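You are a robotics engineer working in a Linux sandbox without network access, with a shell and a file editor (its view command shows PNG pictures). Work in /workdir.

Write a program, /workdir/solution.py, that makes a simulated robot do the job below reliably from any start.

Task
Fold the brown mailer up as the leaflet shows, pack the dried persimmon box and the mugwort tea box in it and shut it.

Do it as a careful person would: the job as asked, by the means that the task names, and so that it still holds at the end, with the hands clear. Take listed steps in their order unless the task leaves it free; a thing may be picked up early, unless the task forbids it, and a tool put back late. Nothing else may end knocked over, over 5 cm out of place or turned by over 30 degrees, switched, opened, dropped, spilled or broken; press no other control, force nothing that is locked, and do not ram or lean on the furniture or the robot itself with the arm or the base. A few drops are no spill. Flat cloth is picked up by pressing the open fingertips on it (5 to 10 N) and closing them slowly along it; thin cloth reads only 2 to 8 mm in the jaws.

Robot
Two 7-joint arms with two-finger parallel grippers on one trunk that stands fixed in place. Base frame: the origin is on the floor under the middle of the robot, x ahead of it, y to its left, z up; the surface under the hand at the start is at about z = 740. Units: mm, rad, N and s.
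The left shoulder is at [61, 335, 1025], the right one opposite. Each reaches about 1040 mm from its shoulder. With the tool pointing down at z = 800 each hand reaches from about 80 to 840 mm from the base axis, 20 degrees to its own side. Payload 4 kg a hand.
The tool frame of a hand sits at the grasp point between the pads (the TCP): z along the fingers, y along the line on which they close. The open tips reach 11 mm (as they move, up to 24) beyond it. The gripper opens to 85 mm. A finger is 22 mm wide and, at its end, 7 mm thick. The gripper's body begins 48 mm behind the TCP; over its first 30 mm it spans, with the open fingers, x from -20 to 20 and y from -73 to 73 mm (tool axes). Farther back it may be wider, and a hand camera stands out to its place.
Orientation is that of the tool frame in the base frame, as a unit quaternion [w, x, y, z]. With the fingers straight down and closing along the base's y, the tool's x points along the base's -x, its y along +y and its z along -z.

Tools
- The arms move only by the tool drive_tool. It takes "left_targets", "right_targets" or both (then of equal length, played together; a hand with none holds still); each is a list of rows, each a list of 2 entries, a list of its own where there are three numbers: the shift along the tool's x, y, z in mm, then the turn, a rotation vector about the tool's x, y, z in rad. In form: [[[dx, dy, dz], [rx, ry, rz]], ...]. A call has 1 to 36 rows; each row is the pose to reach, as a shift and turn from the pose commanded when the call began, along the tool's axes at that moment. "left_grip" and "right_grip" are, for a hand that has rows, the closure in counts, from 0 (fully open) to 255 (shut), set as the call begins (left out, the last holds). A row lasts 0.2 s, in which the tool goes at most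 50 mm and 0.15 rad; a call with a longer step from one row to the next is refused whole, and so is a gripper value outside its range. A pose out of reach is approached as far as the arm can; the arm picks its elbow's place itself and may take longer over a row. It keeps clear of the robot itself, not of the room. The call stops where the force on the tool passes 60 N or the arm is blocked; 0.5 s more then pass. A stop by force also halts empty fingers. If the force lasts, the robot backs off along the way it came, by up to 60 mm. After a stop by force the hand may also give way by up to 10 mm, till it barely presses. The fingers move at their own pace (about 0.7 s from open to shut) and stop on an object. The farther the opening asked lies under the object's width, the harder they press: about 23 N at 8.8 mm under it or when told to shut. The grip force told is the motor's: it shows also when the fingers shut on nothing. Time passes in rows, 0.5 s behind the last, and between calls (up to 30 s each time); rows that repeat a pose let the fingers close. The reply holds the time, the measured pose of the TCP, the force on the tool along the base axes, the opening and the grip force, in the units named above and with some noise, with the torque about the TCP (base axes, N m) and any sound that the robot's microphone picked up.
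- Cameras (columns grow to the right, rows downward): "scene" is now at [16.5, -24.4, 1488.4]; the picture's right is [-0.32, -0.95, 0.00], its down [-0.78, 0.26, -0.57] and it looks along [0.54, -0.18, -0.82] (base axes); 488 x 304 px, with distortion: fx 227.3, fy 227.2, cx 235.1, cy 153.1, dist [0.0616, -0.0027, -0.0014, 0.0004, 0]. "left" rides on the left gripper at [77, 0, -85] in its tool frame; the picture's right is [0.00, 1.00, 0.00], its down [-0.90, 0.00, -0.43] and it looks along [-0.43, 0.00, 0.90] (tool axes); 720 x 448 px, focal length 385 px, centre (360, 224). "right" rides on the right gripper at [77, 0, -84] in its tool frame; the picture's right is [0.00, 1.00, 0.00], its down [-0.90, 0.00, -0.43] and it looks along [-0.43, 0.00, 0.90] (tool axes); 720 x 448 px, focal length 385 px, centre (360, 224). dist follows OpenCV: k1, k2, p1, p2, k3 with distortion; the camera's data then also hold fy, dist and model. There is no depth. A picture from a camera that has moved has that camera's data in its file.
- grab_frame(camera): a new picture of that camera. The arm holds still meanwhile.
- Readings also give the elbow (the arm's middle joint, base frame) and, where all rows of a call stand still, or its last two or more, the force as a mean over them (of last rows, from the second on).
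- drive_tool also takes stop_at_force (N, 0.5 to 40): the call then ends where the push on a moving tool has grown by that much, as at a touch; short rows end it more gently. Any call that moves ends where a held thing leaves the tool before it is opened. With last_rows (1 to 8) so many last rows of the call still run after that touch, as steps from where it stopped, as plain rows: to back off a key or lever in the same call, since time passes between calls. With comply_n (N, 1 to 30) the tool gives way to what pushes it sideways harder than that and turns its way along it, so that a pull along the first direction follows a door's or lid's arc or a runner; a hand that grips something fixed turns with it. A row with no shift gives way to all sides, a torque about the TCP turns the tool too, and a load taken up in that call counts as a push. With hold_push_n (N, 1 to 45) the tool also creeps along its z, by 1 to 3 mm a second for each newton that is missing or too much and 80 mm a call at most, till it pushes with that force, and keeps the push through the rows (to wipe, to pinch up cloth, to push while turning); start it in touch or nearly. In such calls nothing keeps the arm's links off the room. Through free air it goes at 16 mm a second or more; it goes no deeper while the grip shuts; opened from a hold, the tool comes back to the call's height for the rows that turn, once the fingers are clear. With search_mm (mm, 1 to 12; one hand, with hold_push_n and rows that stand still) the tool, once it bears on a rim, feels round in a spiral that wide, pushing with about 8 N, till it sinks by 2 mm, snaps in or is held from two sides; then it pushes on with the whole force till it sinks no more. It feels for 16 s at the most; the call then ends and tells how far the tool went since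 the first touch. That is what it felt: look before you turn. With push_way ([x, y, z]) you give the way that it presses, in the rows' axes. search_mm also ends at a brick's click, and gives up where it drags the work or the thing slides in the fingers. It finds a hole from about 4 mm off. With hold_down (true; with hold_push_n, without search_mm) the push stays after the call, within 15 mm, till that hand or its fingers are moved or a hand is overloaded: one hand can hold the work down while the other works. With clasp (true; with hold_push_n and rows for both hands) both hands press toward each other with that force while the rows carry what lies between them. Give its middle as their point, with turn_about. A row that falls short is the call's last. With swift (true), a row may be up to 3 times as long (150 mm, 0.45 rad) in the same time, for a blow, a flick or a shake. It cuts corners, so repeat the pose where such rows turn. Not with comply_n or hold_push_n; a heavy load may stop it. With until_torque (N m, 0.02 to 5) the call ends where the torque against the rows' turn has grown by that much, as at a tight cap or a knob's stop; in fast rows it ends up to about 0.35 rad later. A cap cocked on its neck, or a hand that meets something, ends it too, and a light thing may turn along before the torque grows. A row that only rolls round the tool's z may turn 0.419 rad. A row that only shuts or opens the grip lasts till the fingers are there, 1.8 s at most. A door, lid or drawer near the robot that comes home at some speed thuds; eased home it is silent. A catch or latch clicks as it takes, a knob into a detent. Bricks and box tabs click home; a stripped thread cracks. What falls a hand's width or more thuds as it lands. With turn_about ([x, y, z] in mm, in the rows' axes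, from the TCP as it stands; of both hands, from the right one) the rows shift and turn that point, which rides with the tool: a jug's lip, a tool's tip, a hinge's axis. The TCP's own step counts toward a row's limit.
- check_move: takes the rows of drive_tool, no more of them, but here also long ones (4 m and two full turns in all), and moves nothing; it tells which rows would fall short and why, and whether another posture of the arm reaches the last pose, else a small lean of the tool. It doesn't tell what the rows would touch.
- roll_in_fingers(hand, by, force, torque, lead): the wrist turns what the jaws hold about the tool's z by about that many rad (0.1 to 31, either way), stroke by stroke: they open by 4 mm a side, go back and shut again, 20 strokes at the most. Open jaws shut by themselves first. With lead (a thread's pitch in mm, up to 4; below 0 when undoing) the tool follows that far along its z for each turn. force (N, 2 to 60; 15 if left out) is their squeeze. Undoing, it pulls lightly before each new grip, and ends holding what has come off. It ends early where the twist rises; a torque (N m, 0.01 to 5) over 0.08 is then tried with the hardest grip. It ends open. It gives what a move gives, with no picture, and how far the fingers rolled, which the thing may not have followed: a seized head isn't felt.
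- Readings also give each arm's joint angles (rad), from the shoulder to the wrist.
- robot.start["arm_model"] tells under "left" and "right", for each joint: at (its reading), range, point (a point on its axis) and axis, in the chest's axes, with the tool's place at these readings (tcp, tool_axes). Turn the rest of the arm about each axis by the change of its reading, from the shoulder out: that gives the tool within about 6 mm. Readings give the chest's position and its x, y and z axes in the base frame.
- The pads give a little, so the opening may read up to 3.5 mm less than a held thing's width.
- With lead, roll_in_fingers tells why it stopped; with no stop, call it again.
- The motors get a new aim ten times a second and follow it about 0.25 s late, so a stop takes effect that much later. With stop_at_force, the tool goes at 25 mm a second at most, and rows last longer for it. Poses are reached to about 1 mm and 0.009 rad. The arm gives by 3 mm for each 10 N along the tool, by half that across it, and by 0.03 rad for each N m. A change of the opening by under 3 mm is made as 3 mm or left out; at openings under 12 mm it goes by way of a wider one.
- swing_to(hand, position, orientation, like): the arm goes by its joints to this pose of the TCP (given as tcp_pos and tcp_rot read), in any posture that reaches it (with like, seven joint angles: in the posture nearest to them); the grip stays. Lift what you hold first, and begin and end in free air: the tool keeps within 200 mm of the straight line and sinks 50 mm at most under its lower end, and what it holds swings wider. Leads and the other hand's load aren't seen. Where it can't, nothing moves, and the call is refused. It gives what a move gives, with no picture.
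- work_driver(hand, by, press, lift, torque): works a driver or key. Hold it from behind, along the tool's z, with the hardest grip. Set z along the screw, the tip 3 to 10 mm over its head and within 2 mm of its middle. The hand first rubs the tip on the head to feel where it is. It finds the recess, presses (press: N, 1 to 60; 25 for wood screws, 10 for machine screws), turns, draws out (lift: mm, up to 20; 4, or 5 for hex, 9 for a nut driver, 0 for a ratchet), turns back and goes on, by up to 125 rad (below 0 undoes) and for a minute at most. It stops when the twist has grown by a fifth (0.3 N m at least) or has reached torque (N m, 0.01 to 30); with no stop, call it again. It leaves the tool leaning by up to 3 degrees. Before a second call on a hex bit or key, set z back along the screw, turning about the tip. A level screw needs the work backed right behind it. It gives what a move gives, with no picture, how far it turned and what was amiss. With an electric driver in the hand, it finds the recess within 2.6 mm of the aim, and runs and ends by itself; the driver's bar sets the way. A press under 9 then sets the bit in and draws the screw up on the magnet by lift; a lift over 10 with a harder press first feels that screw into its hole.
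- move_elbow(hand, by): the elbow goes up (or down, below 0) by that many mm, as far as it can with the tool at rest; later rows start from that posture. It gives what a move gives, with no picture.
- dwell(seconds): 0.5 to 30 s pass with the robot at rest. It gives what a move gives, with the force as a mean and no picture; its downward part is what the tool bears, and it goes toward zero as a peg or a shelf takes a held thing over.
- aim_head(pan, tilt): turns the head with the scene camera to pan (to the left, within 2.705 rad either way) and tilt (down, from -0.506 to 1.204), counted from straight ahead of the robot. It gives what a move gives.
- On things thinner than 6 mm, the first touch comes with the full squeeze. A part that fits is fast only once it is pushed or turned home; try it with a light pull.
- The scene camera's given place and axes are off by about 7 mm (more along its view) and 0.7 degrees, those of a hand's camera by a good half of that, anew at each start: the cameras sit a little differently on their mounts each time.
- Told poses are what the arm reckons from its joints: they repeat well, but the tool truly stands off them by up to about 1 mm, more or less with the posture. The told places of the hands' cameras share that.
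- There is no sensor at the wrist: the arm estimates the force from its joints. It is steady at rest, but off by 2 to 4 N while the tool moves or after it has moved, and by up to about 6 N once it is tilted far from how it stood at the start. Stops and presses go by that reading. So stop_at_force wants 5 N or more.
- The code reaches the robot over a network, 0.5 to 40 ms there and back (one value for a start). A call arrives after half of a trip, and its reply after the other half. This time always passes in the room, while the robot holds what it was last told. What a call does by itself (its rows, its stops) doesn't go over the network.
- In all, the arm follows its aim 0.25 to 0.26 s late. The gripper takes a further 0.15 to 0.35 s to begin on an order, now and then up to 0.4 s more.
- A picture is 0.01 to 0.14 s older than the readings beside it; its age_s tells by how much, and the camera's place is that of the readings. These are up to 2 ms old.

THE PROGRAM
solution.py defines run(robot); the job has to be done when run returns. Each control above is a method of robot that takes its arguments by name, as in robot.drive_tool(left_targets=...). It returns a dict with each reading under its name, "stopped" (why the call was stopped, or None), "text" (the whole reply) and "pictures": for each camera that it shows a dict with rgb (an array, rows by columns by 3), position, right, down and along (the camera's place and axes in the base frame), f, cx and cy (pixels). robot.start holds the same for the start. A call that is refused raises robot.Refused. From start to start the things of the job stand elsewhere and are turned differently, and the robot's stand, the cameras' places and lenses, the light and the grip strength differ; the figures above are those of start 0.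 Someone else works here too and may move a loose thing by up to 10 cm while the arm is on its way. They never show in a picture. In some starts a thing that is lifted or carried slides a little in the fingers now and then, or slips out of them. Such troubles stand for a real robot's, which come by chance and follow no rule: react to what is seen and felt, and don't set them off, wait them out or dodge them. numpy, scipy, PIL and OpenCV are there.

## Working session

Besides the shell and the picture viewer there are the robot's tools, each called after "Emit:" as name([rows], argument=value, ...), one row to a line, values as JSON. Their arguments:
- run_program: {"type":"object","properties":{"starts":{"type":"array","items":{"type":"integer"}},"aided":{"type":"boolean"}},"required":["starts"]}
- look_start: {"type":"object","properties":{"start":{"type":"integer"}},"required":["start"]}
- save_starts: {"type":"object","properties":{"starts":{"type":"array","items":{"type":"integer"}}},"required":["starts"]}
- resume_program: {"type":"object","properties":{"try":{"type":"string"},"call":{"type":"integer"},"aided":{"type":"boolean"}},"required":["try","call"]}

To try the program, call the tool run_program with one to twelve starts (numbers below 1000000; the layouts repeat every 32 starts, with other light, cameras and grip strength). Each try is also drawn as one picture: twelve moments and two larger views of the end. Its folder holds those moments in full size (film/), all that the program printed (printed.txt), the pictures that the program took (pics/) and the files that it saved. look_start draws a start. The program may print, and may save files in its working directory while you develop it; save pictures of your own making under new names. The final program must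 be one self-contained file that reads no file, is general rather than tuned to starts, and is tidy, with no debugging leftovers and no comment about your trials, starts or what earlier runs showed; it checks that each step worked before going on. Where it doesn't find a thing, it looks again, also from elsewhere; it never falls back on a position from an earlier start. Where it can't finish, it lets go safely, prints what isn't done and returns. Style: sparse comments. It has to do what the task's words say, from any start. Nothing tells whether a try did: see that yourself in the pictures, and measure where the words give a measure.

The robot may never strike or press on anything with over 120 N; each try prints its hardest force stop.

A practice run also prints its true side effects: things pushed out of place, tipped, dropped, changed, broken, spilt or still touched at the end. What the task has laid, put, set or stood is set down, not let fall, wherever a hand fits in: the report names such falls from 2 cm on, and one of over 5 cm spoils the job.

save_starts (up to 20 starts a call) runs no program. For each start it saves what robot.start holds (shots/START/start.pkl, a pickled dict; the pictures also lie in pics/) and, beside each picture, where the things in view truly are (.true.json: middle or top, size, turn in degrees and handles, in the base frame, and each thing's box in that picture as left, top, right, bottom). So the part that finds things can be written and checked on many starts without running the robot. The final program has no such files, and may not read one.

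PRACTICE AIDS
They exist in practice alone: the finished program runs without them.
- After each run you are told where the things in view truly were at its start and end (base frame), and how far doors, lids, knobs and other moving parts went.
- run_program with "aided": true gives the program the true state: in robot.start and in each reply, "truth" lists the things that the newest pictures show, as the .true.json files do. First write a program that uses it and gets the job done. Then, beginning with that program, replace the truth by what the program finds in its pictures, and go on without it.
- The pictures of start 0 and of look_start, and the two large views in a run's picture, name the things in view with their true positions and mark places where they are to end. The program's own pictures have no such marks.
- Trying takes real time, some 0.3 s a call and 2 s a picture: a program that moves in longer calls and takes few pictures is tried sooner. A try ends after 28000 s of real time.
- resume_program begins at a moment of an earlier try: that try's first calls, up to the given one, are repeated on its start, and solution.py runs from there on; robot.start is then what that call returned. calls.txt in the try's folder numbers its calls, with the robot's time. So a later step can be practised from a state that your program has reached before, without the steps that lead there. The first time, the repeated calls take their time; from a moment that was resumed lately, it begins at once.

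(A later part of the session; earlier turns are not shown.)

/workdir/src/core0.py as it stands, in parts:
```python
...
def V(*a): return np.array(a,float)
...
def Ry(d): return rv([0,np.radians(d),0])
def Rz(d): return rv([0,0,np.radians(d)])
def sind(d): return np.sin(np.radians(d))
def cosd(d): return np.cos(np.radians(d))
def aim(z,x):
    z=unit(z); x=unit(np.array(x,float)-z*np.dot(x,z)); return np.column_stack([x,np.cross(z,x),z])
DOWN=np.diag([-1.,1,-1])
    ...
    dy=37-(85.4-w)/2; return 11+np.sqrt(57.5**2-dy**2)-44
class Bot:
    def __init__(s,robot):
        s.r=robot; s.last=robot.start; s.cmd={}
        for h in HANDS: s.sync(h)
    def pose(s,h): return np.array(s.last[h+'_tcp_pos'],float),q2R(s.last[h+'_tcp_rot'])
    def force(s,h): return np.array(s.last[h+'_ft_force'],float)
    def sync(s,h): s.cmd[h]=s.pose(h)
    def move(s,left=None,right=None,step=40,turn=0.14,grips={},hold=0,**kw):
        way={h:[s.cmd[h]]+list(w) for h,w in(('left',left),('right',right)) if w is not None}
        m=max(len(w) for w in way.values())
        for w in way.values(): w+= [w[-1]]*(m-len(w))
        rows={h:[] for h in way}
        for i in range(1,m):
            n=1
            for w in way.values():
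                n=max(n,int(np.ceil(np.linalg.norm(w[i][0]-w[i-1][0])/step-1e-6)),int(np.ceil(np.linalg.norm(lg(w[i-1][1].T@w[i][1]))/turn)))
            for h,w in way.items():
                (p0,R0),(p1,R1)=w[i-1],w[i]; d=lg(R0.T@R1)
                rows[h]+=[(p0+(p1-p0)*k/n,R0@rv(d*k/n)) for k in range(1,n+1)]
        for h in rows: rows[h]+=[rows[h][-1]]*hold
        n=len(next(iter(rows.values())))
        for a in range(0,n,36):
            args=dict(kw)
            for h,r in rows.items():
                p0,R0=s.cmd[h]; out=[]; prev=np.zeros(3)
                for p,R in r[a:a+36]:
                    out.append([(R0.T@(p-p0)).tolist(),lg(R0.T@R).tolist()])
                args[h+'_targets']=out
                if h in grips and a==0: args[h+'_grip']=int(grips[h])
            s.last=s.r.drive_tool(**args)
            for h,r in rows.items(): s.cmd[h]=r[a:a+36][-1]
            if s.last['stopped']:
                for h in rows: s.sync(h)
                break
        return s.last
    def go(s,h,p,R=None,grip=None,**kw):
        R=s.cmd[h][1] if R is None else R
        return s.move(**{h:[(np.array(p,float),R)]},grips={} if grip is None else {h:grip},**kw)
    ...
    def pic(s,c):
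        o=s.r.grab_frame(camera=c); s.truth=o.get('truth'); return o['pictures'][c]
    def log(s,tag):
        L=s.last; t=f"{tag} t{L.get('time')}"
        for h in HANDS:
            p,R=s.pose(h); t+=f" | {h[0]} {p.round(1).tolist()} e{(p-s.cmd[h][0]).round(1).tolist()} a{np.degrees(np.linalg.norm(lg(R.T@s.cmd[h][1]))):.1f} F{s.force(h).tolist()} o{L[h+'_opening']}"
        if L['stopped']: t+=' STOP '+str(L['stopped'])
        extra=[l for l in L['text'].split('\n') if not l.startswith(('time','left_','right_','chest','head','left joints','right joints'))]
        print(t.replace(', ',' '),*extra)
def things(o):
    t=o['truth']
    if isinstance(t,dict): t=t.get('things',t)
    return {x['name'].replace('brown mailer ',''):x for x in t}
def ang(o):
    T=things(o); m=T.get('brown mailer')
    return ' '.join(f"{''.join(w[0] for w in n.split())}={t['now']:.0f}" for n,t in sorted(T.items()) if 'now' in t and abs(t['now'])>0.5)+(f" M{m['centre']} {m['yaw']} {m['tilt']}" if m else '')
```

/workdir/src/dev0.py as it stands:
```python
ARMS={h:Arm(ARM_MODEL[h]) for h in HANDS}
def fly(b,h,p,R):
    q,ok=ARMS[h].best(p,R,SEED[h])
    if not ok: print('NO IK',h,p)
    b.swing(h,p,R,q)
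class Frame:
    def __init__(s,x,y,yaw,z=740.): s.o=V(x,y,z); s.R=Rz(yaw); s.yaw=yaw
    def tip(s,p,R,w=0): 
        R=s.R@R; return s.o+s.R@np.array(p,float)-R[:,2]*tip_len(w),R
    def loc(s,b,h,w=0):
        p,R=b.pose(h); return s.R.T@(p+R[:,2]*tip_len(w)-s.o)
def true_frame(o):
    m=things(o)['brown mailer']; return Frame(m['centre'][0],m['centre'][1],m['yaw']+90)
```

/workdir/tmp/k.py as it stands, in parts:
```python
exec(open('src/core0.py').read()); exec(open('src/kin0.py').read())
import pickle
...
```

```bash
cd /workdir; cat > tmp/rect.py <<'E'
import cv2,numpy as np,glob,json
def load(f):
    c=json.load(open(f.replace('.png','.json'))); c={k:(np.array(v) if isinstance(v,list) else v) for k,v in c.items()}; c['rgb']=cv2.imread(f)[:,:,::-1]; return c
def proj(c,P):
    d=P-c['position']; z=d@c['along']; x=d@c['right']/z; y=d@c['down']/z
    if 'dist' in c:
        k1,k2,p1,p2,k3=c['dist']; r=x*x+y*y; g=1+k1*r+k2*r*r+k3*r**3
        x,y=x*g+2*p1*x*y+p2*(r+2*x*x),y*g+p1*(r+2*y*y)+2*p2*x*y
    return np.stack([c['cx']+c['f']*x,c['cy']+c.get('fy',c['f'])*y],-1)
def rect(c,o,yaw,xr,yr,s=2,z=742.6):
    X,Y=np.meshgrid(np.arange(xr[1],xr[0],-1/s),np.arange(yr[1],yr[0],-1/s),indexing='ij')
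    a=np.radians(yaw); P=np.stack([o[0]+np.cos(a)*X-np.sin(a)*Y,o[1]+np.sin(a)*X+np.cos(a)*Y,X*0+z],-1)
    uv=proj(c,P).astype(np.float32)-0.5
    return cv2.remap(np.ascontiguousarray(c['rgb'][:,:,::-1]),uv[...,0],uv[...,1],cv2.INTER_CUBIC)
E
python3 - <<'E'
import sys; sys.path.insert(0,'/workdir/tmp')
from rect import *
f=sorted(glob.glob('/workdir/runs/006_start22/pics/*_left.png'))[1:]
im=[cv2.imread(x) for x in f]
cv2.imwrite('/workdir/tmp/a.png',np.vstack([np.hstack(im[:2]),np.hstack(im[2:4])]))
f=sorted(glob.glob('/workdir/runs/006_start22/pics/*_right.png'))[1:]
print(f)
s=3
a=rect(load(f[0]),(555,-88),1.2,(-140,310),(-250,250),s)
b=rect(load(f[1]),(555,-88),1.2,(-140,310),(-250,250),s)
a[:250*s]=b[:250*s]
for x in range(-140,311,10):
    cv2.line(a,(0,(310-x)*s),(1500 if x%50==0 else 12,(310-x)*s),(255,0,0),1)
    if x%50==0: cv2.putText(a,str(x),(14,(310-x)*s-3),0,0.5,(255,0,0))
for y in range(-250,251,10):
    cv2.line(a,((250-y)*s,0),((250-y)*s,1500 if y%50==0 else 12),(255,0,0),1)
    if y%50==0: cv2.putText(a,str(y),((250-y)*s+2,25),0,0.5,(255,0,0))
cv2.imwrite('/workdir/tmp/b.png',a)
E
```

```text
['/workdir/runs/006_start22/pics/003_right.png', '/workdir/runs/006_start22/pics/005_right.png', '/workdir/runs/006_start22/pics/007_right.png', '/workdir/runs/006_start22/pics/010_right.png', '/workdir/runs/006_start22/pics/012_right.png', '/workdir/runs/006_start22/pics/014_right.png', '/workdir/runs/006_start22/pics/034_right.png']
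```

View /workdir/tmp/a.png

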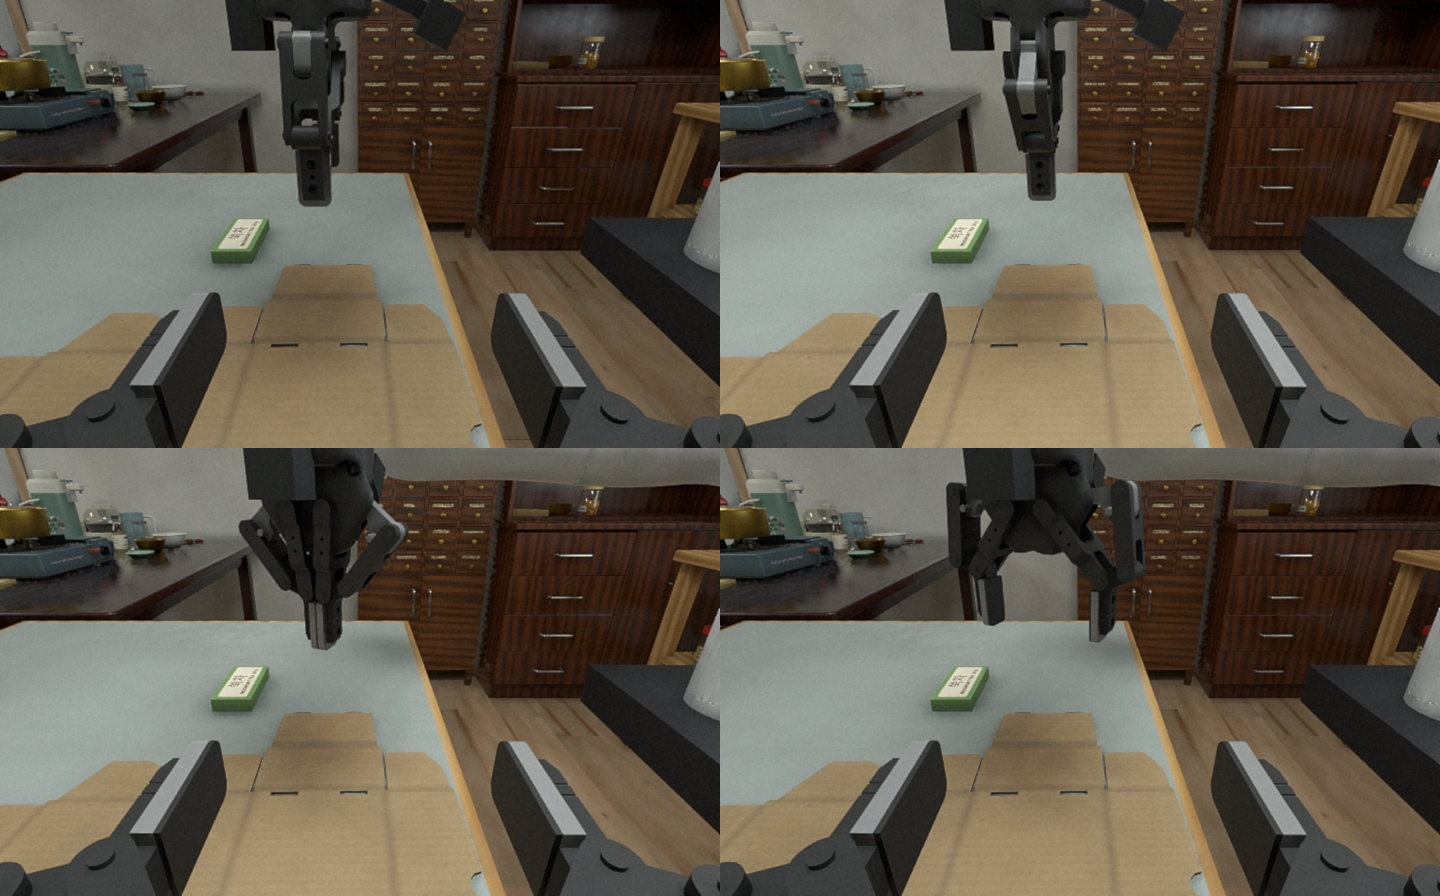

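View /workdir/tmp/b.png

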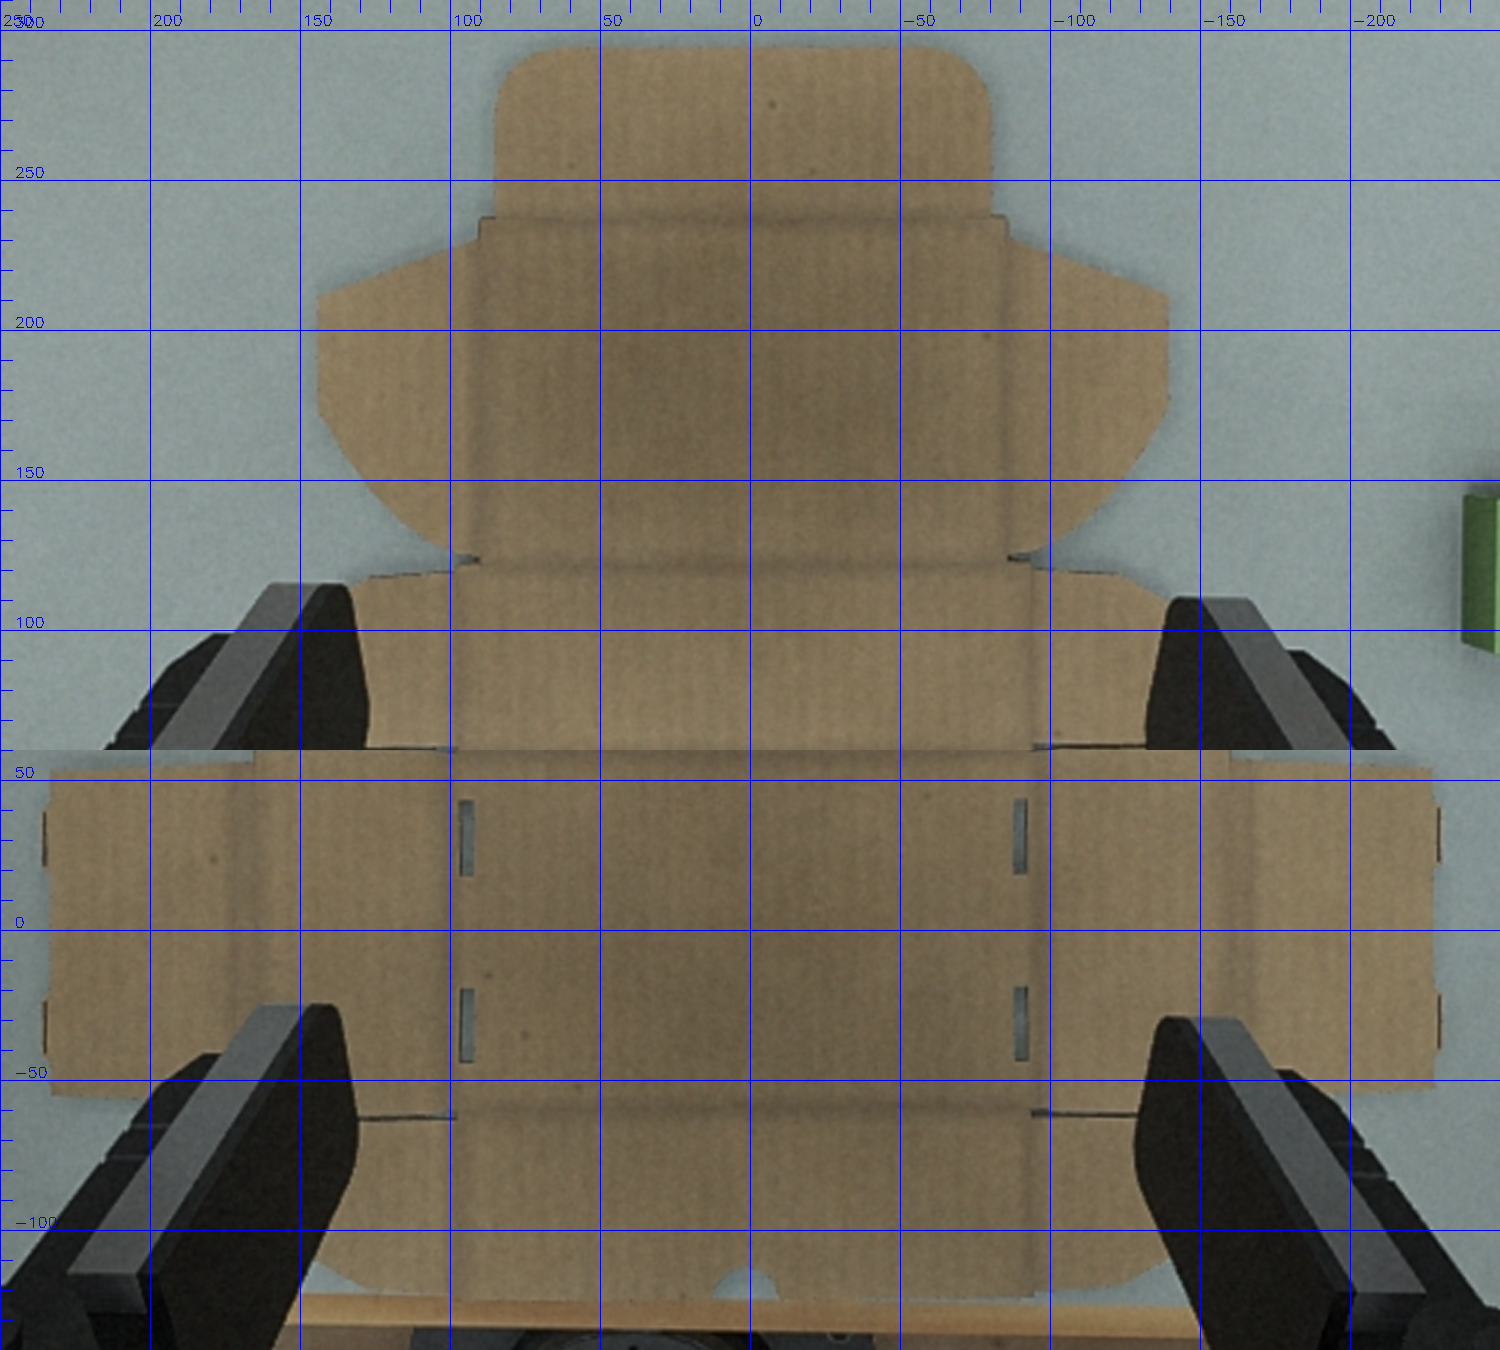

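```bash
cd /workdir; python3 - <<'E'
s=open('src/core0.py').read()
s=s.replace("""            if s.last['stopped']:
                for h in rows: s.sync(h)
                break
""","""            notes=s.notes()
            if 'out of reach' in notes or 'short by' in notes:
                s.log('SHORT'); raise Short(notes)
            if s.last['stopped']:
                for h in rows: s.sync(h)
                break
""")
s=s.replace("class Bot:","class Short(Exception): pass\nclass Bot:")
s=s.replace("""        if L['stopped']: t+=' STOP '+str(L['stopped'])
        extra=[l for l in L['text'].split('\\n') if not l.startswith(('time','left_','right_','chest','head','left joints','right joints'))]
        print(t.replace(', ',' '),*extra)
""","""        print(t.replace(', ',' '),s.notes().replace('the force on the tool changed by as much as was asked','F').split('; the commanded')[0])
    def notes(s): return ' / '.join(l for l in s.last['text'].split('\\n') if not l.startswith(('time','left_','right_','chest','head','left joints','right joints')))
""")
open('src/core0.py','w').write(s)
E
cat > mk.sh <<'E'
#!/bin/bash
cd /workdir; cat src/core0.py src/kin0.py src/dev0.py > solution.py; cat >> solution.py
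E
chmod +x mk.sh; ./mk.sh <<'E'
def run(robot):
    b=Bot(robot); F=true_frame(robot.start)
    RL=aim([0,-sind(25),-cosd(25)],[0,1,0])
    b.go('left',V(450,350,1000))
    fly(b,'right',*F.tip([-135,-70,150],DOWN))
    fly(b,'left',*F.tip([0,70,120],RL,85))
    b.move(left=[F.tip([0,70,15],RL,85)],right=[F.tip([-138,-70,100],DOWN)],grips={'right':255}); b.log('c')
    b.move(left=[F.tip([0,70,3],RL,85)],step=5); b.log('hold')
    b.move(left=[F.tip([0,70,0],RL,85)],step=5); b.log('hold')
    b.move(right=[F.tip([-138,-70,8],DOWN)]); b.log('c')
    b.move(right=[F.tip([-138,-70,0.5],DOWN)],step=3); b.log('low'); print(F.loc(b,'right'))
    b.move(right=[F.tip([-125,-70,0.5],DOWN)],step=1,stop_at_force=6); b.log('edge'); p=F.loc(b,'right'); print(p)
    b.pic('scene'); print(ang(b.last))
    r=-59-(p[0]+11)-1
    for a in (5,10,20,30,45,60):
        b.move(right=[F.tip([-59-r*cosd(a)-11,-70,0.5+r*sind(a)-a/10],DOWN)],step=3); b.log('a%d'%a); print(ang(b.last))
    b.pic('right'); b.pic('left')
    b.move(right=[F.tip([-59-11-1.3,-70,48],DOWN)],step=3); b.log('90'); print(ang(b.last))
    b.move(right=[F.tip([-135,-70,48],DOWN)],step=5); b.log('rel'); print(ang(b.last))
    b.pic('scene')
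E
```

```text
(no output)
```

Emit:
run_program(starts=[13], aided=true)

```text
start 13: the program ran to its end; ended at 42 s after 21 calls; force stops 0; side effects: parcel is still touched; picture: runs/007_start13/film.png
truly, at the start (base frame, mm): brown mailer middle [582.0, -53.0, 741.0], turned -91.0 degrees; dried persimmon box middle [680.0, 295.0, 750.0], turned -90.0 degrees; brown mailer inside top [586.0, -53.0, 743.0], turned -91.0 degrees; mugwort tea box middle [677.0, -338.0, 749.0], turned -88.0 degrees; brown mailer right front ear middle [490.0, -172.0, 741.0], turned to -0.0 degrees (shut 90.0, open 0.0); brown mailer right inner wall middle [578.0, -252.0, 741.0], turned to 0.0 degrees (shut 90.0, open 0.0); brown mailer left inner wall middle [585.0, 147.0, 741.0], turned to 0.0 degrees (shut 90.0, open 0.0); brown mailer right wall top middle [579.0, -217.0, 741.0], turned to 0.0 degrees (shut 90.0, open 0.0); brown mailer right outer wall middle [579.0, -182.0, 741.0], turned to -0.0 degrees (shut 90.0, open 0.0); brown mailer left wall top middle [585.0, 112.0, 741.0], turned to 0.0 degrees (shut 90.0, open 0.0); brown mailer left front ear middle [495.0, 70.0, 741.0], turned to -0.0 degrees (shut 90.0, open 0.0); brown mailer left outer wall middle [584.0, 77.0, 741.0], turned to -0.0 degrees (shut 90.0, open 0.0); brown mailer front wall middle [491.0, -51.0, 741.0], turned to 0.0 degrees (shut 90.0, open 0.0); brown mailer right back ear middle [669.0, -175.0, 741.0], turned to 0.0 degrees (shut 90.0, open 0.0); brown mailer left back ear middle [673.0, 67.0, 741.0], turned to 0.0 degrees (shut 90.0, open 0.0); brown mailer back wall middle [672.0, -54.0, 741.0], turned to -0.0 degrees (shut 90.0, open 0.0)
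truly, at the end (base frame, mm): brown mailer middle [587.0, -52.0, 741.0], turned -89.0 degrees; dried persimmon box middle [680.0, 295.0, 750.0], turned -90.0 degrees; brown mailer inside top [591.0, -52.0, 743.0], turned -89.0 degrees; mugwort tea box middle [677.0, -338.0, 749.0], turned -88.0 degrees; brown mailer left outer wall middle [585.0, 78.0, 741.0], turned to 0.0 degrees (shut 90.0, open 0.0); brown mailer left wall top middle [585.0, 113.0, 742.0], turned to -0.0 degrees (shut 90.0, open 0.0); brown mailer left front ear middle [496.0, 68.0, 742.0], turned to 0.0 degrees (shut 90.0, open 0.0); brown mailer left back ear middle [674.0, 70.0, 742.0], turned to 0.0 degrees (shut 90.0, open 0.0); brown mailer right front ear middle [499.0, -174.0, 742.0], turned to 0.0 degrees (shut 90.0, open 0.0); brown mailer front wall middle [497.0, -53.0, 742.0], turned to 1.2 degrees (shut 90.0, open 0.0); brown mailer back wall middle [677.0, -51.0, 742.0], turned to 0.0 degrees (shut 90.0, open 0.0); brown mailer left inner wall middle [584.0, 147.0, 742.0], turned to -0.0 degrees (shut 90.0, open 0.0); brown mailer right outer wall middle [588.0, -182.0, 742.0], turned to -0.0 degrees (shut 90.0, open 0.0); brown mailer left lid wing middle [765.0, 60.0, 742.0], turned to 0.0 degrees (shut 90.0, open 0.0); brown mailer right wall top middle [589.0, -217.0, 742.0], turned to -0.0 degrees (shut 90.0, open 0.0); brown mailer lid middle [766.0, -50.0, 742.0], turned to -0.0 degrees (shut 90.0, open 0.0)
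truly, parts that move: brown mailer right front ear turns from 90 (shut) to 0 (open) degrees: -0 at the start, -0 to -0 on the way, 0 at the end; brown mailer right inner wall turns from 90 (shut) to 0 (open) degrees: 0 at the start, 0 to 0 on the way, -0 at the end; brown mailer left inner wall turns from 90 (shut) to 0 (open) degrees: 0 at the start, 0 to 0 on the way, -0 at the end; brown mailer right wall top turns from 90 (shut) to 0 (open) degrees: 0 at the start, 0 to 0 on the way, -0 at the end; brown mailer right outer wall turns from 90 (shut) to 0 (open) degrees: -0 at the start, -0 to -0 on the way, -0 at the end; brown mailer left wall top turns from 90 (shut) to 0 (open) degrees: 0 at the start, 0 to 0 on the way, -0 at the end; brown mailer left front ear turns from 90 (shut) to 0 (open) degrees: -0 at the start, -0 to -0 on the way, 0 at the end; brown mailer left outer wall turns from 90 (shut) to 0 (open) degrees: -0 at the start, -0 to -0 on the way, 0 at the end
c t19.8 | l [582.6 21.9 765.0] e[-0.7 0.2 -0.1] a0.2 F[-1.6 -1.1 1.8] o85.2 | r [442.8 -121.0 864.1] e[0.0 -0.4 -0.1] a0.3 F[0.2 0.8 1.5] o0.0 
hold t20.9 | l [583.5 21.9 756.5] e[0.2 0.2 3.4] a0.1 F[-1.6 1.2 6.6] o85.7 | r [442.7 -121.0 864.2] e[-0.1 -0.4 -0.0] a0.3 F[0.5 0.8 1.6] o0.0 
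hold t21.6 | l [583.6 21.8 756.4] e[0.3 0.1 6.3] a0.1 F[-2.8 1.8 10.4] o85.7 | r [442.7 -121.0 864.2] e[-0.1 -0.4 -0.0] a0.3 F[0.3 0.8 1.5] o0.0 
c t22.9 | l [583.6 21.8 756.4] e[0.3 0.1 6.3] a0.1 F[-2.9 2.0 10.3] o85.7 | r [441.9 -120.2 772.3] e[-0.9 0.4 0.1] a0.1 F[0.0 0.6 1.9] o0.0 
low t24.0 | l [583.6 21.8 756.4] e[0.3 0.1 6.3] a0.1 F[-2.7 2.0 10.3] o85.7 | r [442.7 -120.5 764.9] e[-0.1 0.1 0.2] a0.1 F[1.1 0.7 1.6] o0.0 
[-138.05231668  -69.92043023    0.68326767]
edge t27.1 | l [585.4 21.2 756.5] e[2.1 -0.5 6.4] a0.3 F[0.3 1.0 8.1] o85.7 | r [455.1 -121.3 765.0] e[-0.7 -0.5 0.3] a0.1 F[-2.8 -1.1 1.7] o0.0 
[-125.68867316  -70.50430796    0.78321924]
 M[586.0, -52.0, 741.0] -89.0 0
a5 t28.8 | l [585.4 21.1 756.4] e[2.1 -0.6 6.3] a0.3 F[0.2 0.9 8.4] o85.7 | r [455.4 -120.8 768.3] e[-0.9 0.0 -0.7] a0.2 F[1.1 -1.5 0.9] o0.0 
fw=1 M[587.0, -52.0, 741.0] -89.0 0
a10 t29.7 | l [585.4 21.1 756.4] e[2.1 -0.6 6.3] a0.3 F[0.3 1.1 8.4] o85.7 | r [456.4 -120.8 772.7] e[-0.5 0.0 -0.5] a0.2 F[0.3 -1.7 0.3] o0.0 
fw=1 M[587.0, -52.0, 741.0] -89.0 0
a20 t31.0 | l [585.4 21.1 756.4] e[2.1 -0.6 6.3] a0.3 F[0.2 1.3 8.7] o85.7 | r [459.1 -121.5 780.5] e[-0.3 -0.6 -0.9] a0.2 F[0.0 -0.8 -0.6] o0.0 
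fw=1 M[587.0, -52.0, 741.0] -89.0 0
a30 t32.3 | l [585.4 21.1 756.4] e[2.1 -0.6 6.3] a0.3 F[0.0 1.1 8.4] o85.7 | r [462.7 -121.0 789.0] e[-0.7 -0.1 -0.1] a0.2 F[0.5 0.4 -0.9] o0.0 
fw=1 M[587.0, -52.0, 741.0] -89.0 0
a45 t34.6 | l [585.4 21.1 756.4] e[2.1 -0.6 6.3] a0.3 F[0.2 1.1 8.5] o85.7 | r [472.6 -121.1 799.3] e[0.5 -0.0 0.4] a0.2 F[-1.0 -0.1 1.1] o0.0 
fw=1 M[587.0, -52.0, 741.0] -89.0 0
a60 t36.1 | l [585.4 21.1 756.4] e[2.1 -0.6 6.3] a0.3 F[0.0 0.9 8.3] o85.7 | r [482.8 -120.9 806.3] e[-0.6 0.4 0.2] a0.2 F[0.6 -0.5 1.6] o0.0 
fw=1 M[587.0, -52.0, 741.0] -89.0 0
90 t38.4 | l [585.3 21.1 756.4] e[2.0 -0.6 6.3] a0.3 F[0.2 1.0 8.4] o85.7 | r [509.0 -121.9 812.5] e[-0.5 -0.2 0.3] a0.2 F[0.0 0.9 0.4] o0.0 
fw=1 M[587.0, -52.0, 741.0] -89.0 0
rel t41.6 | l [585.3 21.1 756.4] e[2.0 -0.6 6.3] a0.3 F[0.2 0.9 8.4] o85.7 | r [445.7 -120.2 812.6] e[-0.1 0.4 0.4] a0.3 F[0.8 -1.0 0.2] o0.0 
fw=1 M[587.0, -52.0, 741.0] -89.0 0
```

```bash
cd /workdir; cat >> src/dev0.py <<'E'
def now(o,n):
    T=things(o); return T[n]['now'] if n in T else None
E
./mk.sh <<'E'
def run(robot):
    b=Bot(robot); F=true_frame(robot.start)
    RL=aim([0,0,-1],[1,0,0])
    b.go('left',V(450,350,1000))
    fly(b,'right',*F.tip([-145,-30,150],DOWN))
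    fly(b,'left',*F.tip([40,20,120],RL,85))
    b.move(left=[F.tip([40,20,10],RL,85)],right=[F.tip([-145,-30,30],DOWN)],grips={'right':255}); b.log('c')
    for z in(2,-2,-6,-10): b.move(left=[F.tip([40,20,z],RL,85)],step=5); b.log('hold')
    for push,st in((3,2),(6,2),(6,8),(9,4)):
        b.move(right=[F.tip([-140,-30,30],DOWN),F.tip([-140,-30,8],DOWN)])
        b.move(right=[F.tip([-140,-30,0],DOWN)],step=3)
        b.move(right=[F.tip([-132.5+push,-30,0],DOWN)],step=2); b.log('edge'); print(F.loc(b,'right'),now(b.last,'front wall'))
        r=62.5-push
        b.move(right=[F.tip([-70-r*cosd(a),-30,62*sind(a)],DOWN) for a in(7,14)],step=st); b.log('up');print(F.loc(b,'right'),now(b.last,'front wall'),ang(b.last))
        if now(b.last,'front wall')>8: break
    b.pic('right')
    for a in (30,45,60):
        b.move(right=[F.tip([-59-r*cosd(a)-11,-30,62*sind(a)-a/10],DOWN)],step=5); b.log('a%d'%a); print(ang(b.last))
    b.move(right=[F.tip([-59-11-1.3,-30,48],DOWN)],step=3); b.log('90'); print(ang(b.last))
    b.move(right=[F.tip([-135,-30,48],DOWN)],step=5); b.log('rel'); print(ang(b.last))
    robot.dwell(seconds=20); b.pic('scene'); b.last=robot.dwell(seconds=1); print(ang(b.last))
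E
```

```text
(no output)
```

Emit:
run_program(starts=[13], aided=true)

```text
start 13: the program ran to its end; ended at 73 s after 33 calls; force stops 0; side effects: parcel is still touched; picture: runs/008_start13/film.png
truly, at the start (base frame, mm): brown mailer middle [582.0, -53.0, 741.0], turned -91.0 degrees; dried persimmon box middle [680.0, 295.0, 750.0], turned -90.0 degrees; brown mailer inside top [586.0, -53.0, 743.0], turned -91.0 degrees; mugwort tea box middle [677.0, -338.0, 749.0], turned -88.0 degrees; brown mailer right front ear middle [490.0, -172.0, 741.0], turned to -0.0 degrees (shut 90.0, open 0.0); brown mailer right inner wall middle [578.0, -252.0, 741.0], turned to 0.0 degrees (shut 90.0, open 0.0); brown mailer left inner wall middle [585.0, 147.0, 741.0], turned to 0.0 degrees (shut 90.0, open 0.0); brown mailer right wall top middle [579.0, -217.0, 741.0], turned to 0.0 degrees (shut 90.0, open 0.0); brown mailer right outer wall middle [579.0, -182.0, 741.0], turned to -0.0 degrees (shut 90.0, open 0.0); brown mailer left wall top middle [585.0, 112.0, 741.0], turned to 0.0 degrees (shut 90.0, open 0.0); brown mailer left front ear middle [495.0, 70.0, 741.0], turned to -0.0 degrees (shut 90.0, open 0.0); brown mailer left outer wall middle [584.0, 77.0, 741.0], turned to -0.0 degrees (shut 90.0, open 0.0); brown mailer front wall middle [491.0, -51.0, 741.0], turned to 0.0 degrees (shut 90.0, open 0.0); brown mailer right back ear middle [669.0, -175.0, 741.0], turned to 0.0 degrees (shut 90.0, open 0.0); brown mailer left back ear middle [673.0, 67.0, 741.0], turned to 0.0 degrees (shut 90.0, open 0.0); brown mailer back wall middle [672.0, -54.0, 741.0], turned to -0.0 degrees (shut 90.0, open 0.0)
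truly, at the end (base frame, mm): brown mailer middle [586.0, -54.0, 741.0], turned -90.0 degrees; dried persimmon box middle [680.0, 295.0, 750.0], turned -90.0 degrees; brown mailer inside top [590.0, -54.0, 743.0], turned -90.0 degrees; mugwort tea box middle [677.0, -338.0, 749.0], turned -88.0 degrees; brown mailer back wall middle [677.0, -55.0, 741.0], turned to 0.0 degrees (shut 90.0, open 0.0); brown mailer front wall middle [496.0, -54.0, 742.0], turned to 0.6 degrees (shut 90.0, open 0.0); brown mailer left back ear middle [676.0, 67.0, 742.0], turned to 0.0 degrees (shut 90.0, open 0.0); brown mailer left outer wall middle [586.0, 76.0, 742.0], turned to 0.2 degrees (shut 90.0, open 0.0); brown mailer right front ear middle [496.0, -175.0, 742.0], turned to 0.0 degrees (shut 90.0, open 0.0); brown mailer lid middle [765.0, -55.0, 742.0], turned to -0.0 degrees (shut 90.0, open 0.0); brown mailer right back ear middle [675.0, -176.0, 742.0], turned to 0.0 degrees (shut 90.0, open 0.0); brown mailer left wall top middle [587.0, 111.0, 742.0], turned to -0.0 degrees (shut 90.0, open 0.0); brown mailer right outer wall middle [586.0, -184.0, 742.0], turned to 0.0 degrees (shut 90.0, open 0.0); brown mailer left front ear middle [497.0, 67.0, 742.0], turned to -0.0 degrees (shut 90.0, open 0.0); brown mailer left lid wing middle [767.0, 55.0, 741.0], turned to 0.0 degrees (shut 90.0, open 0.0); brown mailer left inner wall middle [587.0, 145.0, 742.0], turned to -0.0 degrees (shut 90.0, open 0.0)
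truly, parts that move: brown mailer right front ear turns from 90 (shut) to 0 (open) degrees: -0 at the start, -0 to -0 on the way, 0 at the end; brown mailer right inner wall turns from 90 (shut) to 0 (open) degrees: 0 at the start, 0 to 0 on the way, 0 at the end; brown mailer left inner wall turns from 90 (shut) to 0 (open) degrees: 0 at the start, 0 to 0 on the way, -0 at the end; brown mailer right wall top turns from 90 (shut) to 0 (open) degrees: 0 at the start, 0 to 0 on the way, -0 at the end; brown mailer right outer wall turns from 90 (shut) to 0 (open) degrees: -0 at the start, -0 to 0.1 on the way, 0 at the end; brown mailer left wall top turns from 90 (shut) to 0 (open) degrees: 0 at the start, 0 to 0 on the way, -0 at the end; brown mailer left front ear turns from 90 (shut) to 0 (open) degrees: -0 at the start, -0 to -0 on the way, -0 at the end; brown mailer left outer wall turns from 90 (shut) to 0 (open) degrees: -0 at the start, -0 to 0.3 on the way, 0.2 at the end
+01 -1.16732325e-01] -0.0
up t25.7 | l [623.9 -34.6 752.9] e[1.6 -0.9 11.7] a0.4 F[-4.0 1.3 17.3] o85.7 | r [453.7 -80.5 779.4] e[-0.1 0.3 0.2] a0.3 F[0.6 -0.9 0.9] o0.0 
[-127.70320106  -29.78246929   15.1834614 ] 1.2 fw=1 M[583.0, -53.0, 741.0] -91.0 0
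edge t29.6 | l [624.9 -34.4 752.6] e[2.6 -0.7 11.4] a0.5 F[-3.8 1.2 15.7] o85.7 | r [452.5 -80.9 764.3] e[-2.5 -0.1 0.1] a0.4 F[-5.0 -1.4 2.1] o0.0 
[-1.29089201e+02 -3.02537086e+01  8.36066911e-02] 0.5
up t31.8 | l [625.2 -34.5 752.6] e[2.9 -0.8 11.4] a0.5 F[-3.6 0.9 15.4] o85.7 | r [456.4 -80.5 778.9] e[-0.3 0.3 -0.3] a0.2 F[-0.4 0.2 0.5] o0.0 
[-125.05204174  -29.73580577   14.68331611] 1.1 fw=1 M[585.0, -54.0, 741.0] -90.0 0
edge t35.7 | l [625.2 -34.5 752.6] e[2.9 -0.8 11.4] a0.5 F[-3.3 0.8 15.0] o85.7 | r [452.8 -80.5 764.2] e[-2.2 0.3 -0.0] a0.3 F[-3.1 -2.1 2.0] o0.0 
[-1.28748304e+02 -2.97995984e+01 -1.66838931e-02] 0.8
up t36.6 | l [625.2 -34.5 752.6] e[2.9 -0.8 11.4] a0.5 F[-3.2 0.5 15.1] o85.7 | r [456.7 -80.5 779.3] e[0.0 0.3 0.1] a0.2 F[-0.6 0.0 1.8] o0.0 
[-124.75208743  -29.73057005   15.08331611] 0.8 fw=1 M[585.0, -54.0, 741.0] -90.0 0
edge t41.0 | l [625.9 -34.6 752.9] e[3.6 -0.9 11.7] a0.6 F[-2.1 0.4 14.2] o85.7 | r [454.2 -81.0 764.3] e[-3.8 -0.2 0.1] a0.5 F[-7.1 0.1 3.7] o0.0 
[-1.27436143e+02 -3.03245300e+01  8.38488420e-02] -0.0
up t42.3 | l [626.1 -34.6 752.9] e[3.8 -0.9 11.7] a0.6 F[-1.9 0.1 14.3] o85.7 | r [458.9 -80.5 779.5] e[-0.7 0.4 0.3] a0.2 F[1.8 -0.7 -0.2] o0.0 
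[-122.5524225   -29.69217476   15.28331611] 0.6 fw=1 M[586.0, -54.0, 741.0] -90.0 0
a30 t43.5 | l [626.1 -34.6 752.9] e[3.8 -0.9 11.7] a0.6 F[-2.0 0.5 14.1] o85.7 | r [465.4 -81.3 792.8] e[0.2 -0.3 0.6] a0.2 F[2.2 -0.2 0.8] o0.0 
fw=1 M[586.0, -54.0, 741.0] -90.0 0
a45 t44.6 | l [626.1 -34.6 752.9] e[3.8 -0.9 11.7] a0.6 F[-2.0 0.4 14.3] o85.7 | r [473.6 -81.2 804.3] e[-0.1 -0.1 0.7] a0.2 F[0.3 -0.5 -0.7] o0.0 
fw=1 M[586.0, -54.0, 741.0] -90.0 0
a60 t45.7 | l [626.1 -34.6 752.9] e[3.8 -0.9 11.7] a0.6 F[-1.8 0.4 14.2] o85.7 | r [484.4 -81.4 812.0] e[-0.3 -0.1 0.1] a0.2 F[0.7 0.1 1.5] o0.0 
fw=1 M[586.0, -54.0, 741.0] -90.0 0
90 t48.0 | l [626.1 -34.6 752.9] e[3.8 -0.9 11.7] a0.6 F[-2.0 0.4 14.3] o85.7 | r [510.5 -82.0 812.1] e[0.3 -0.2 -0.1] a0.2 F[0.8 -0.8 -0.1] o0.0 
fw=1 M[586.0, -54.0, 741.0] -90.0 0
rel t51.1 | l [626.1 -34.6 752.8] e[3.8 -0.9 11.6] a0.6 F[-1.9 0.2 14.2] o85.7 | r [446.7 -80.9 812.8] e[0.2 -0.3 0.6] a0.3 F[0.7 0.5 1.0] o0.0 
fw=1 M[586.0, -54.0, 741.0] -90.0 0
fw=1 M[586.0, -54.0, 741.0] -90.0 0
```

```bash
cd /workdir; head -8 runs/008_start13/printed.txt; ls runs/008_start13/pics
```

```text
c t16.7 | l [622.2 -33.6 760.8] e[-0.1 0.1 -0.4] a0.3 F[-2.1 -1.7 1.2] o85.2 | r [436.4 -80.4 794.3] e[-0.1 0.1 0.1] a0.2 F[-0.4 0.9 1.3] o0.0 
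hold t17.6 | l [622.2 -33.7 753.2] e[-0.1 0.0 0.0] a0.3 F[-1.0 -1.6 1.6] o85.2 | r [436.4 -80.4 794.5] e[-0.1 0.1 0.3] a0.2 F[-0.5 0.9 1.3] o0.0 
hold t18.4 | l [622.4 -33.8 752.9] e[0.1 -0.1 3.7] a0.2 F[-2.8 -0.8 6.8] o85.2 | r [436.3 -80.4 794.5] e[-0.2 0.1 0.3] a0.2 F[-0.4 0.9 1.2] o0.0 
hold t19.1 | l [623.0 -34.5 753.2] e[0.7 -0.8 8.0] a0.2 F[-3.3 0.7 12.6] o85.7 | r [436.2 -80.4 794.5] e[-0.3 0.1 0.3] a0.2 F[-0.4 1.0 1.3] o0.0 
hold t19.8 | l [623.0 -34.5 753.1] e[0.7 -0.8 11.9] a0.2 F[-5.0 1.5 17.7] o85.7 | r [436.1 -80.4 794.6] e[-0.4 0.1 0.4] a0.2 F[-0.5 0.9 1.2] o0.0 
edge t23.5 | l [623.7 -34.6 753.0] e[1.4 -0.9 11.8] a0.3 F[-4.0 1.3 17.1] o85.7 | r [450.8 -80.8 764.1] e[-1.2 -0.1 -0.1] a0.1 F[-2.0 0.0 1.9] o0.0 
[-1.30694383e+02 -3.01339514e+01 -1.16732325e-01] -0.0
up t25.7 | l [623.9 -34.6 752.9] e[1.6 -0.9 11.7] a0.4 F[-4.0 1.3 17.3] o85.7 | r [453.7 -80.5 779.4] e[-0.1 0.3 0.2] a0.3 F[0.6 -0.9 0.9] o0.0 
000_left.json
000_left.png
000_right.json
000_right.png
000_scene.json
000_scene.png
030_right.json
030_right.png
040_scene.json
040_scene.png
```

```bash
cd /workdir; cat >> src/dev0.py <<'E'
def brief(b,F,h,tag,w=0,extra=''):
    print(tag,f"t{b.last['time']}",F.loc(b,h,w).round(1).tolist(),'e',(b.pose(h)[0]-b.cmd[h][0]).round(1).tolist(),'F',b.force(h).tolist(),ang(b.last) if 'truth' in b.last else '',extra,b.notes()[:150])
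E
./mk.sh <<'E'
def run(robot):
    b=Bot(robot); F=true_frame(robot.start)
    RL=aim([0,0,-1],[1,0,0])
    b.go('left',V(450,350,1000))
    fly(b,'right',*F.tip([-145,-30,150],DOWN))
    fly(b,'left',*F.tip([50,30,120],RL,85))
    b.move(left=[F.tip([50,30,10],RL,85)],right=[F.tip([-145,-30,30],DOWN)],grips={'right':255})
    b.move(left=[F.tip([50,30,-18],RL,85)],step=5); b.log('hold')
    b.move(right=[F.tip([-140,-30,8],DOWN)])
    b.move(right=[F.tip([-140,-30,0],DOWN)],step=3)
    b.move(right=[F.tip([-124,-30,0],DOWN)],step=2); brief(b,F,'right','edge'); b.pic('right')
    for z in(1,2,3,4,5,6):
        b.move(right=[F.tip([-124,-30,z],DOWN)]); brief(b,F,'right','z%d'%z,0,now(b.last,'front wall'))
    b.move(right=[F.tip([-145,-30,60],DOWN)],grips={'right':0})
    R=Ry(-4)@Rz(90)@DOWN
    def T(x,z): return F.tip(V(x,-30,z)+Ry(-4)@V(42.6,0,0),R,85)
    b.move(right=[T(-132,40)]); b.move(right=[T(-132,0)],step=5); b.move(right=[T(-111,0)],step=2); brief(b,F,'right','edge2',85); b.pic('right')
    for z in(1,2,3,4,5,6,8,12):
        b.move(right=[T(-111,z)]); brief(b,F,'right','z%d'%z,85,now(b.last,'front wall'))
    b.move(right=[T(-140,30),F.tip([-230,-30,60],DOWN)],grips={'right':255})
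    b.move(left=[F.tip([50,30,-6],RL,85),F.tip([-25,30,-6],RL,85)],step=10); brief(b,F,'left','drag',85)
    b.move(left=[F.tip([-25,30,10],RL,85)]); b.pic('scene'); F=true_frame(b.last); print(F.o,F.yaw)
    b.move(left=[F.tip([50,30,10],RL,85)]);b.move(left=[F.tip([50,30,-18],RL,85)],step=5)
    b.move(right=[F.tip([-145,-30,30],DOWN),F.tip([-145,-30,-20],DOWN)])
    b.move(right=[F.tip([-126,-30,-20],DOWN)],step=2); brief(b,F,'right','edge3'); b.pic('right')
    for z in(-18,-16,-14,-12,-8,-4,0):
        b.move(right=[F.tip([-126,-30,z],DOWN)]); brief(b,F,'right','z%d'%z,0,now(b.last,'front wall'))
E
```

```text
(no output)
```

Emit:
run_program(starts=[13], aided=true)

```text
start 13: the program crashed; ended at 32 s after 17 calls; force stops 0; side effects: parcel is still touched; parcel back is still touched; picture: runs/009_start13/film.png
truly, at the start (base frame, mm): brown mailer middle [582.0, -53.0, 741.0], turned -91.0 degrees; dried persimmon box middle [680.0, 295.0, 750.0], turned -90.0 degrees; brown mailer inside top [586.0, -53.0, 743.0], turned -91.0 degrees; mugwort tea box middle [677.0, -338.0, 749.0], turned -88.0 degrees; brown mailer right front ear middle [490.0, -172.0, 741.0], turned to -0.0 degrees (shut 90.0, open 0.0); brown mailer right inner wall middle [578.0, -252.0, 741.0], turned to 0.0 degrees (shut 90.0, open 0.0); brown mailer left inner wall middle [585.0, 147.0, 741.0], turned to 0.0 degrees (shut 90.0, open 0.0); brown mailer right wall top middle [579.0, -217.0, 741.0], turned to 0.0 degrees (shut 90.0, open 0.0); brown mailer right outer wall middle [579.0, -182.0, 741.0], turned to -0.0 degrees (shut 90.0, open 0.0); brown mailer left wall top middle [585.0, 112.0, 741.0], turned to 0.0 degrees (shut 90.0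, open 0.0); brown mailer left front ear middle [495.0, 70.0, 741.0], turned to -0.0 degrees (shut 90.0, open 0.0); brown mailer left outer wall middle [584.0, 77.0, 741.0], turned to -0.0 degrees (shut 90.0, open 0.0); brown mailer front wall middle [491.0, -51.0, 741.0], turned to 0.0 degrees (shut 90.0, open 0.0); brown mailer right back ear middle [669.0, -175.0, 741.0], turned to 0.0 degrees (shut 90.0, open 0.0); brown mailer left back ear middle [673.0, 67.0, 741.0], turned to 0.0 degrees (shut 90.0, open 0.0); brown mailer back wall middle [672.0, -54.0, 741.0], turned to -0.0 degrees (shut 90.0, open 0.0)
truly, at the end (base frame, mm): brown mailer middle [586.0, -54.0, 741.0], turned -91.0 degrees; dried persimmon box middle [680.0, 295.0, 750.0], turned -90.0 degrees; brown mailer inside top [590.0, -54.0, 743.0], turned -91.0 degrees; mugwort tea box middle [677.0, -338.0, 749.0], turned -88.0 degrees; brown mailer back wall middle [676.0, -55.0, 741.0], turned to 0.0 degrees (shut 90.0, open 0.0); brown mailer front wall middle [495.0, -53.0, 742.0], turned to 1.0 degrees (shut 90.0, open 0.0); brown mailer left back ear middle [676.0, 66.0, 742.0], turned to 0.0 degrees (shut 90.0, open 0.0); brown mailer right front ear middle [495.0, -175.0, 742.0], turned to 0.0 degrees (shut 90.0, open 0.0); brown mailer left outer wall middle [587.0, 76.0, 742.0], turned to 0.0 degrees (shut 90.0, open 0.0); brown mailer lid middle [765.0, -56.0, 742.0], turned to 0.0 degrees (shut 90.0, open 0.0); brown mailer left wall top middle [587.0, 111.0, 742.0], turned to -0.0 degrees (shut 90.0, open 0.0); brown mailer right outer wall middle [584.0, -184.0, 742.0], turned to 0.3 degrees (shut 90.0, open 0.0); brown mailer left lid wing middle [767.0, 55.0, 742.0], turned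 to 0.0 degrees (shut 90.0, open 0.0); brown mailer right back ear middle [674.0, -176.0, 742.0], turned to 0.0 degrees (shut 90.0, open 0.0); brown mailer left front ear middle [498.0, 68.0, 742.0], turned to 0.0 degrees (shut 90.0, open 0.0); brown mailer right wall top middle [584.0, -219.0, 742.0], turned to -0.0 degrees (shut 90.0, open 0.0)
truly, parts that move: brown mailer right front ear turns from 90 (shut) to 0 (open) degrees: -0 at the start, -0 to -0 on the way, 0 at the end; brown mailer right inner wall turns from 90 (shut) to 0 (open) degrees: 0 at the start, 0 to 0 on the way, 0 at the end; brown mailer left inner wall turns from 90 (shut) to 0 (open) degrees: 0 at the start, 0 to 0 on the way, -0 at the end; brown mailer right wall top turns from 90 (shut) to 0 (open) degrees: 0 at the start, 0 to 0 on the way, -0 at the end; brown mailer right outer wall turns from 90 (shut) to 0 (open) degrees: -0 at the start, -0 to 0.3 on the way, 0.3 at the end; brown mailer left wall top turns from 90 (shut) to 0 (open) degrees: 0 at the start, 0 to 0 on the way, -0 at the end; brown mailer left front ear turns from 90 (shut) to 0 (open) degrees: -0 at the start, -0 to -0 on the way, 0 at the end; brown mailer left outer wall turns from 90 (shut) to 0 (open) degrees: -0 at the start, -0 to -0 on the way, 0 at the end
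hold t18.2 | l [634.5 -25.4 752.9] e[2.0 -1.5 19.7] a0.7 F[-10.8 5.9 26.6] o85.7 | r [435.9 -80.3 794.5] e[-0.6 0.2 0.3] a0.1 F[-0.4 1.1 0.6] o0.0 
edge t22.4 [-128.7, -30.3, 0.2] e [-4.5, -0.3, 0.2] F [-6.1, 0.1, 3.0]  M[585.0, -54.0, 741.0] -91.0 0  
z1 t23.2 [-128.4, -30.5, 0.4] e [-4.2, -0.5, -0.6] F [-5.2, 0.3, 1.6]  M[585.0, -54.0, 741.0] -91.0 0 0.1 
z2 t23.9 [-128.0, -30.5, 1.0] e [-3.8, -0.4, -1.0] F [-4.8, -0.3, 1.2] fw=1 M[585.0, -54.0, 741.0] -91.0 0 0.8 
z3 t24.6 [-128.0, -30.4, 1.8] e [-3.8, -0.3, -1.2] F [-5.2, 0.3, 0.1] fw=1 M[585.0, -54.0, 741.0] -91.0 0 1.4 
z4 t25.3 [-128.3, -30.5, 2.4] e [-4.1, -0.4, -1.6] F [-5.1, -0.3, -0.6] fw=2 M[585.0, -54.0, 741.0] -91.0 0 2.0 
z5 t26.1 [-127.9, -30.5, 3.2] e [-3.7, -0.4, -1.8] F [-5.5, 0.6, -0.3] fw=3 M[585.0, -54.0, 742.0] -91.0 0 2.9 
z6 t26.8 [-127.9, -30.5, 4.2] e [-3.7, -0.4, -1.8] F [-5.5, 0.6, -0.7] fw=4 M[586.0, -54.0, 742.0] -91.0 0 3.7 
SHORT t31.8 | l [636.7 -26.0 752.6] e[4.2 -2.1 19.4] a0.9 F[-6.7 3.6 24.1] o86.0 | r [489.3 -81.3 795.9] e[-1.9 0.1 1.8] a3.1 F[0.2 0.8 -0.4] o84.8 right hand out of reach, approached as far as the arm can: row 12 (row 12: joint 7 at its end (1 is at the shoulder); short by 2.0 mm and 0.052 rad)
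Traceback (most recent call last):
  File "solution.py", line 145, in run
    b.move(right=[T(-132,40)]); b.move(right=[T(-132,0)],step=5); b.move(right=[T(-111,0)],step=2); brief(b,F,'right','edge2',85); b.pic('right')
    ~~~~~~^^^^^^^^^^^^^^^^^^^^
  File "solution.py", line 55, in move
    s.log('SHORT'); raise Short(notes)
                    ^^^^^^^^^^^^^^^^^^
<run_path>.Short: right hand out of reach, approached as far as the arm can: row 12 (row 12: joint 7 at its end (1 is at the shoulder); short by 2.0 mm and 0.052 rad)
```

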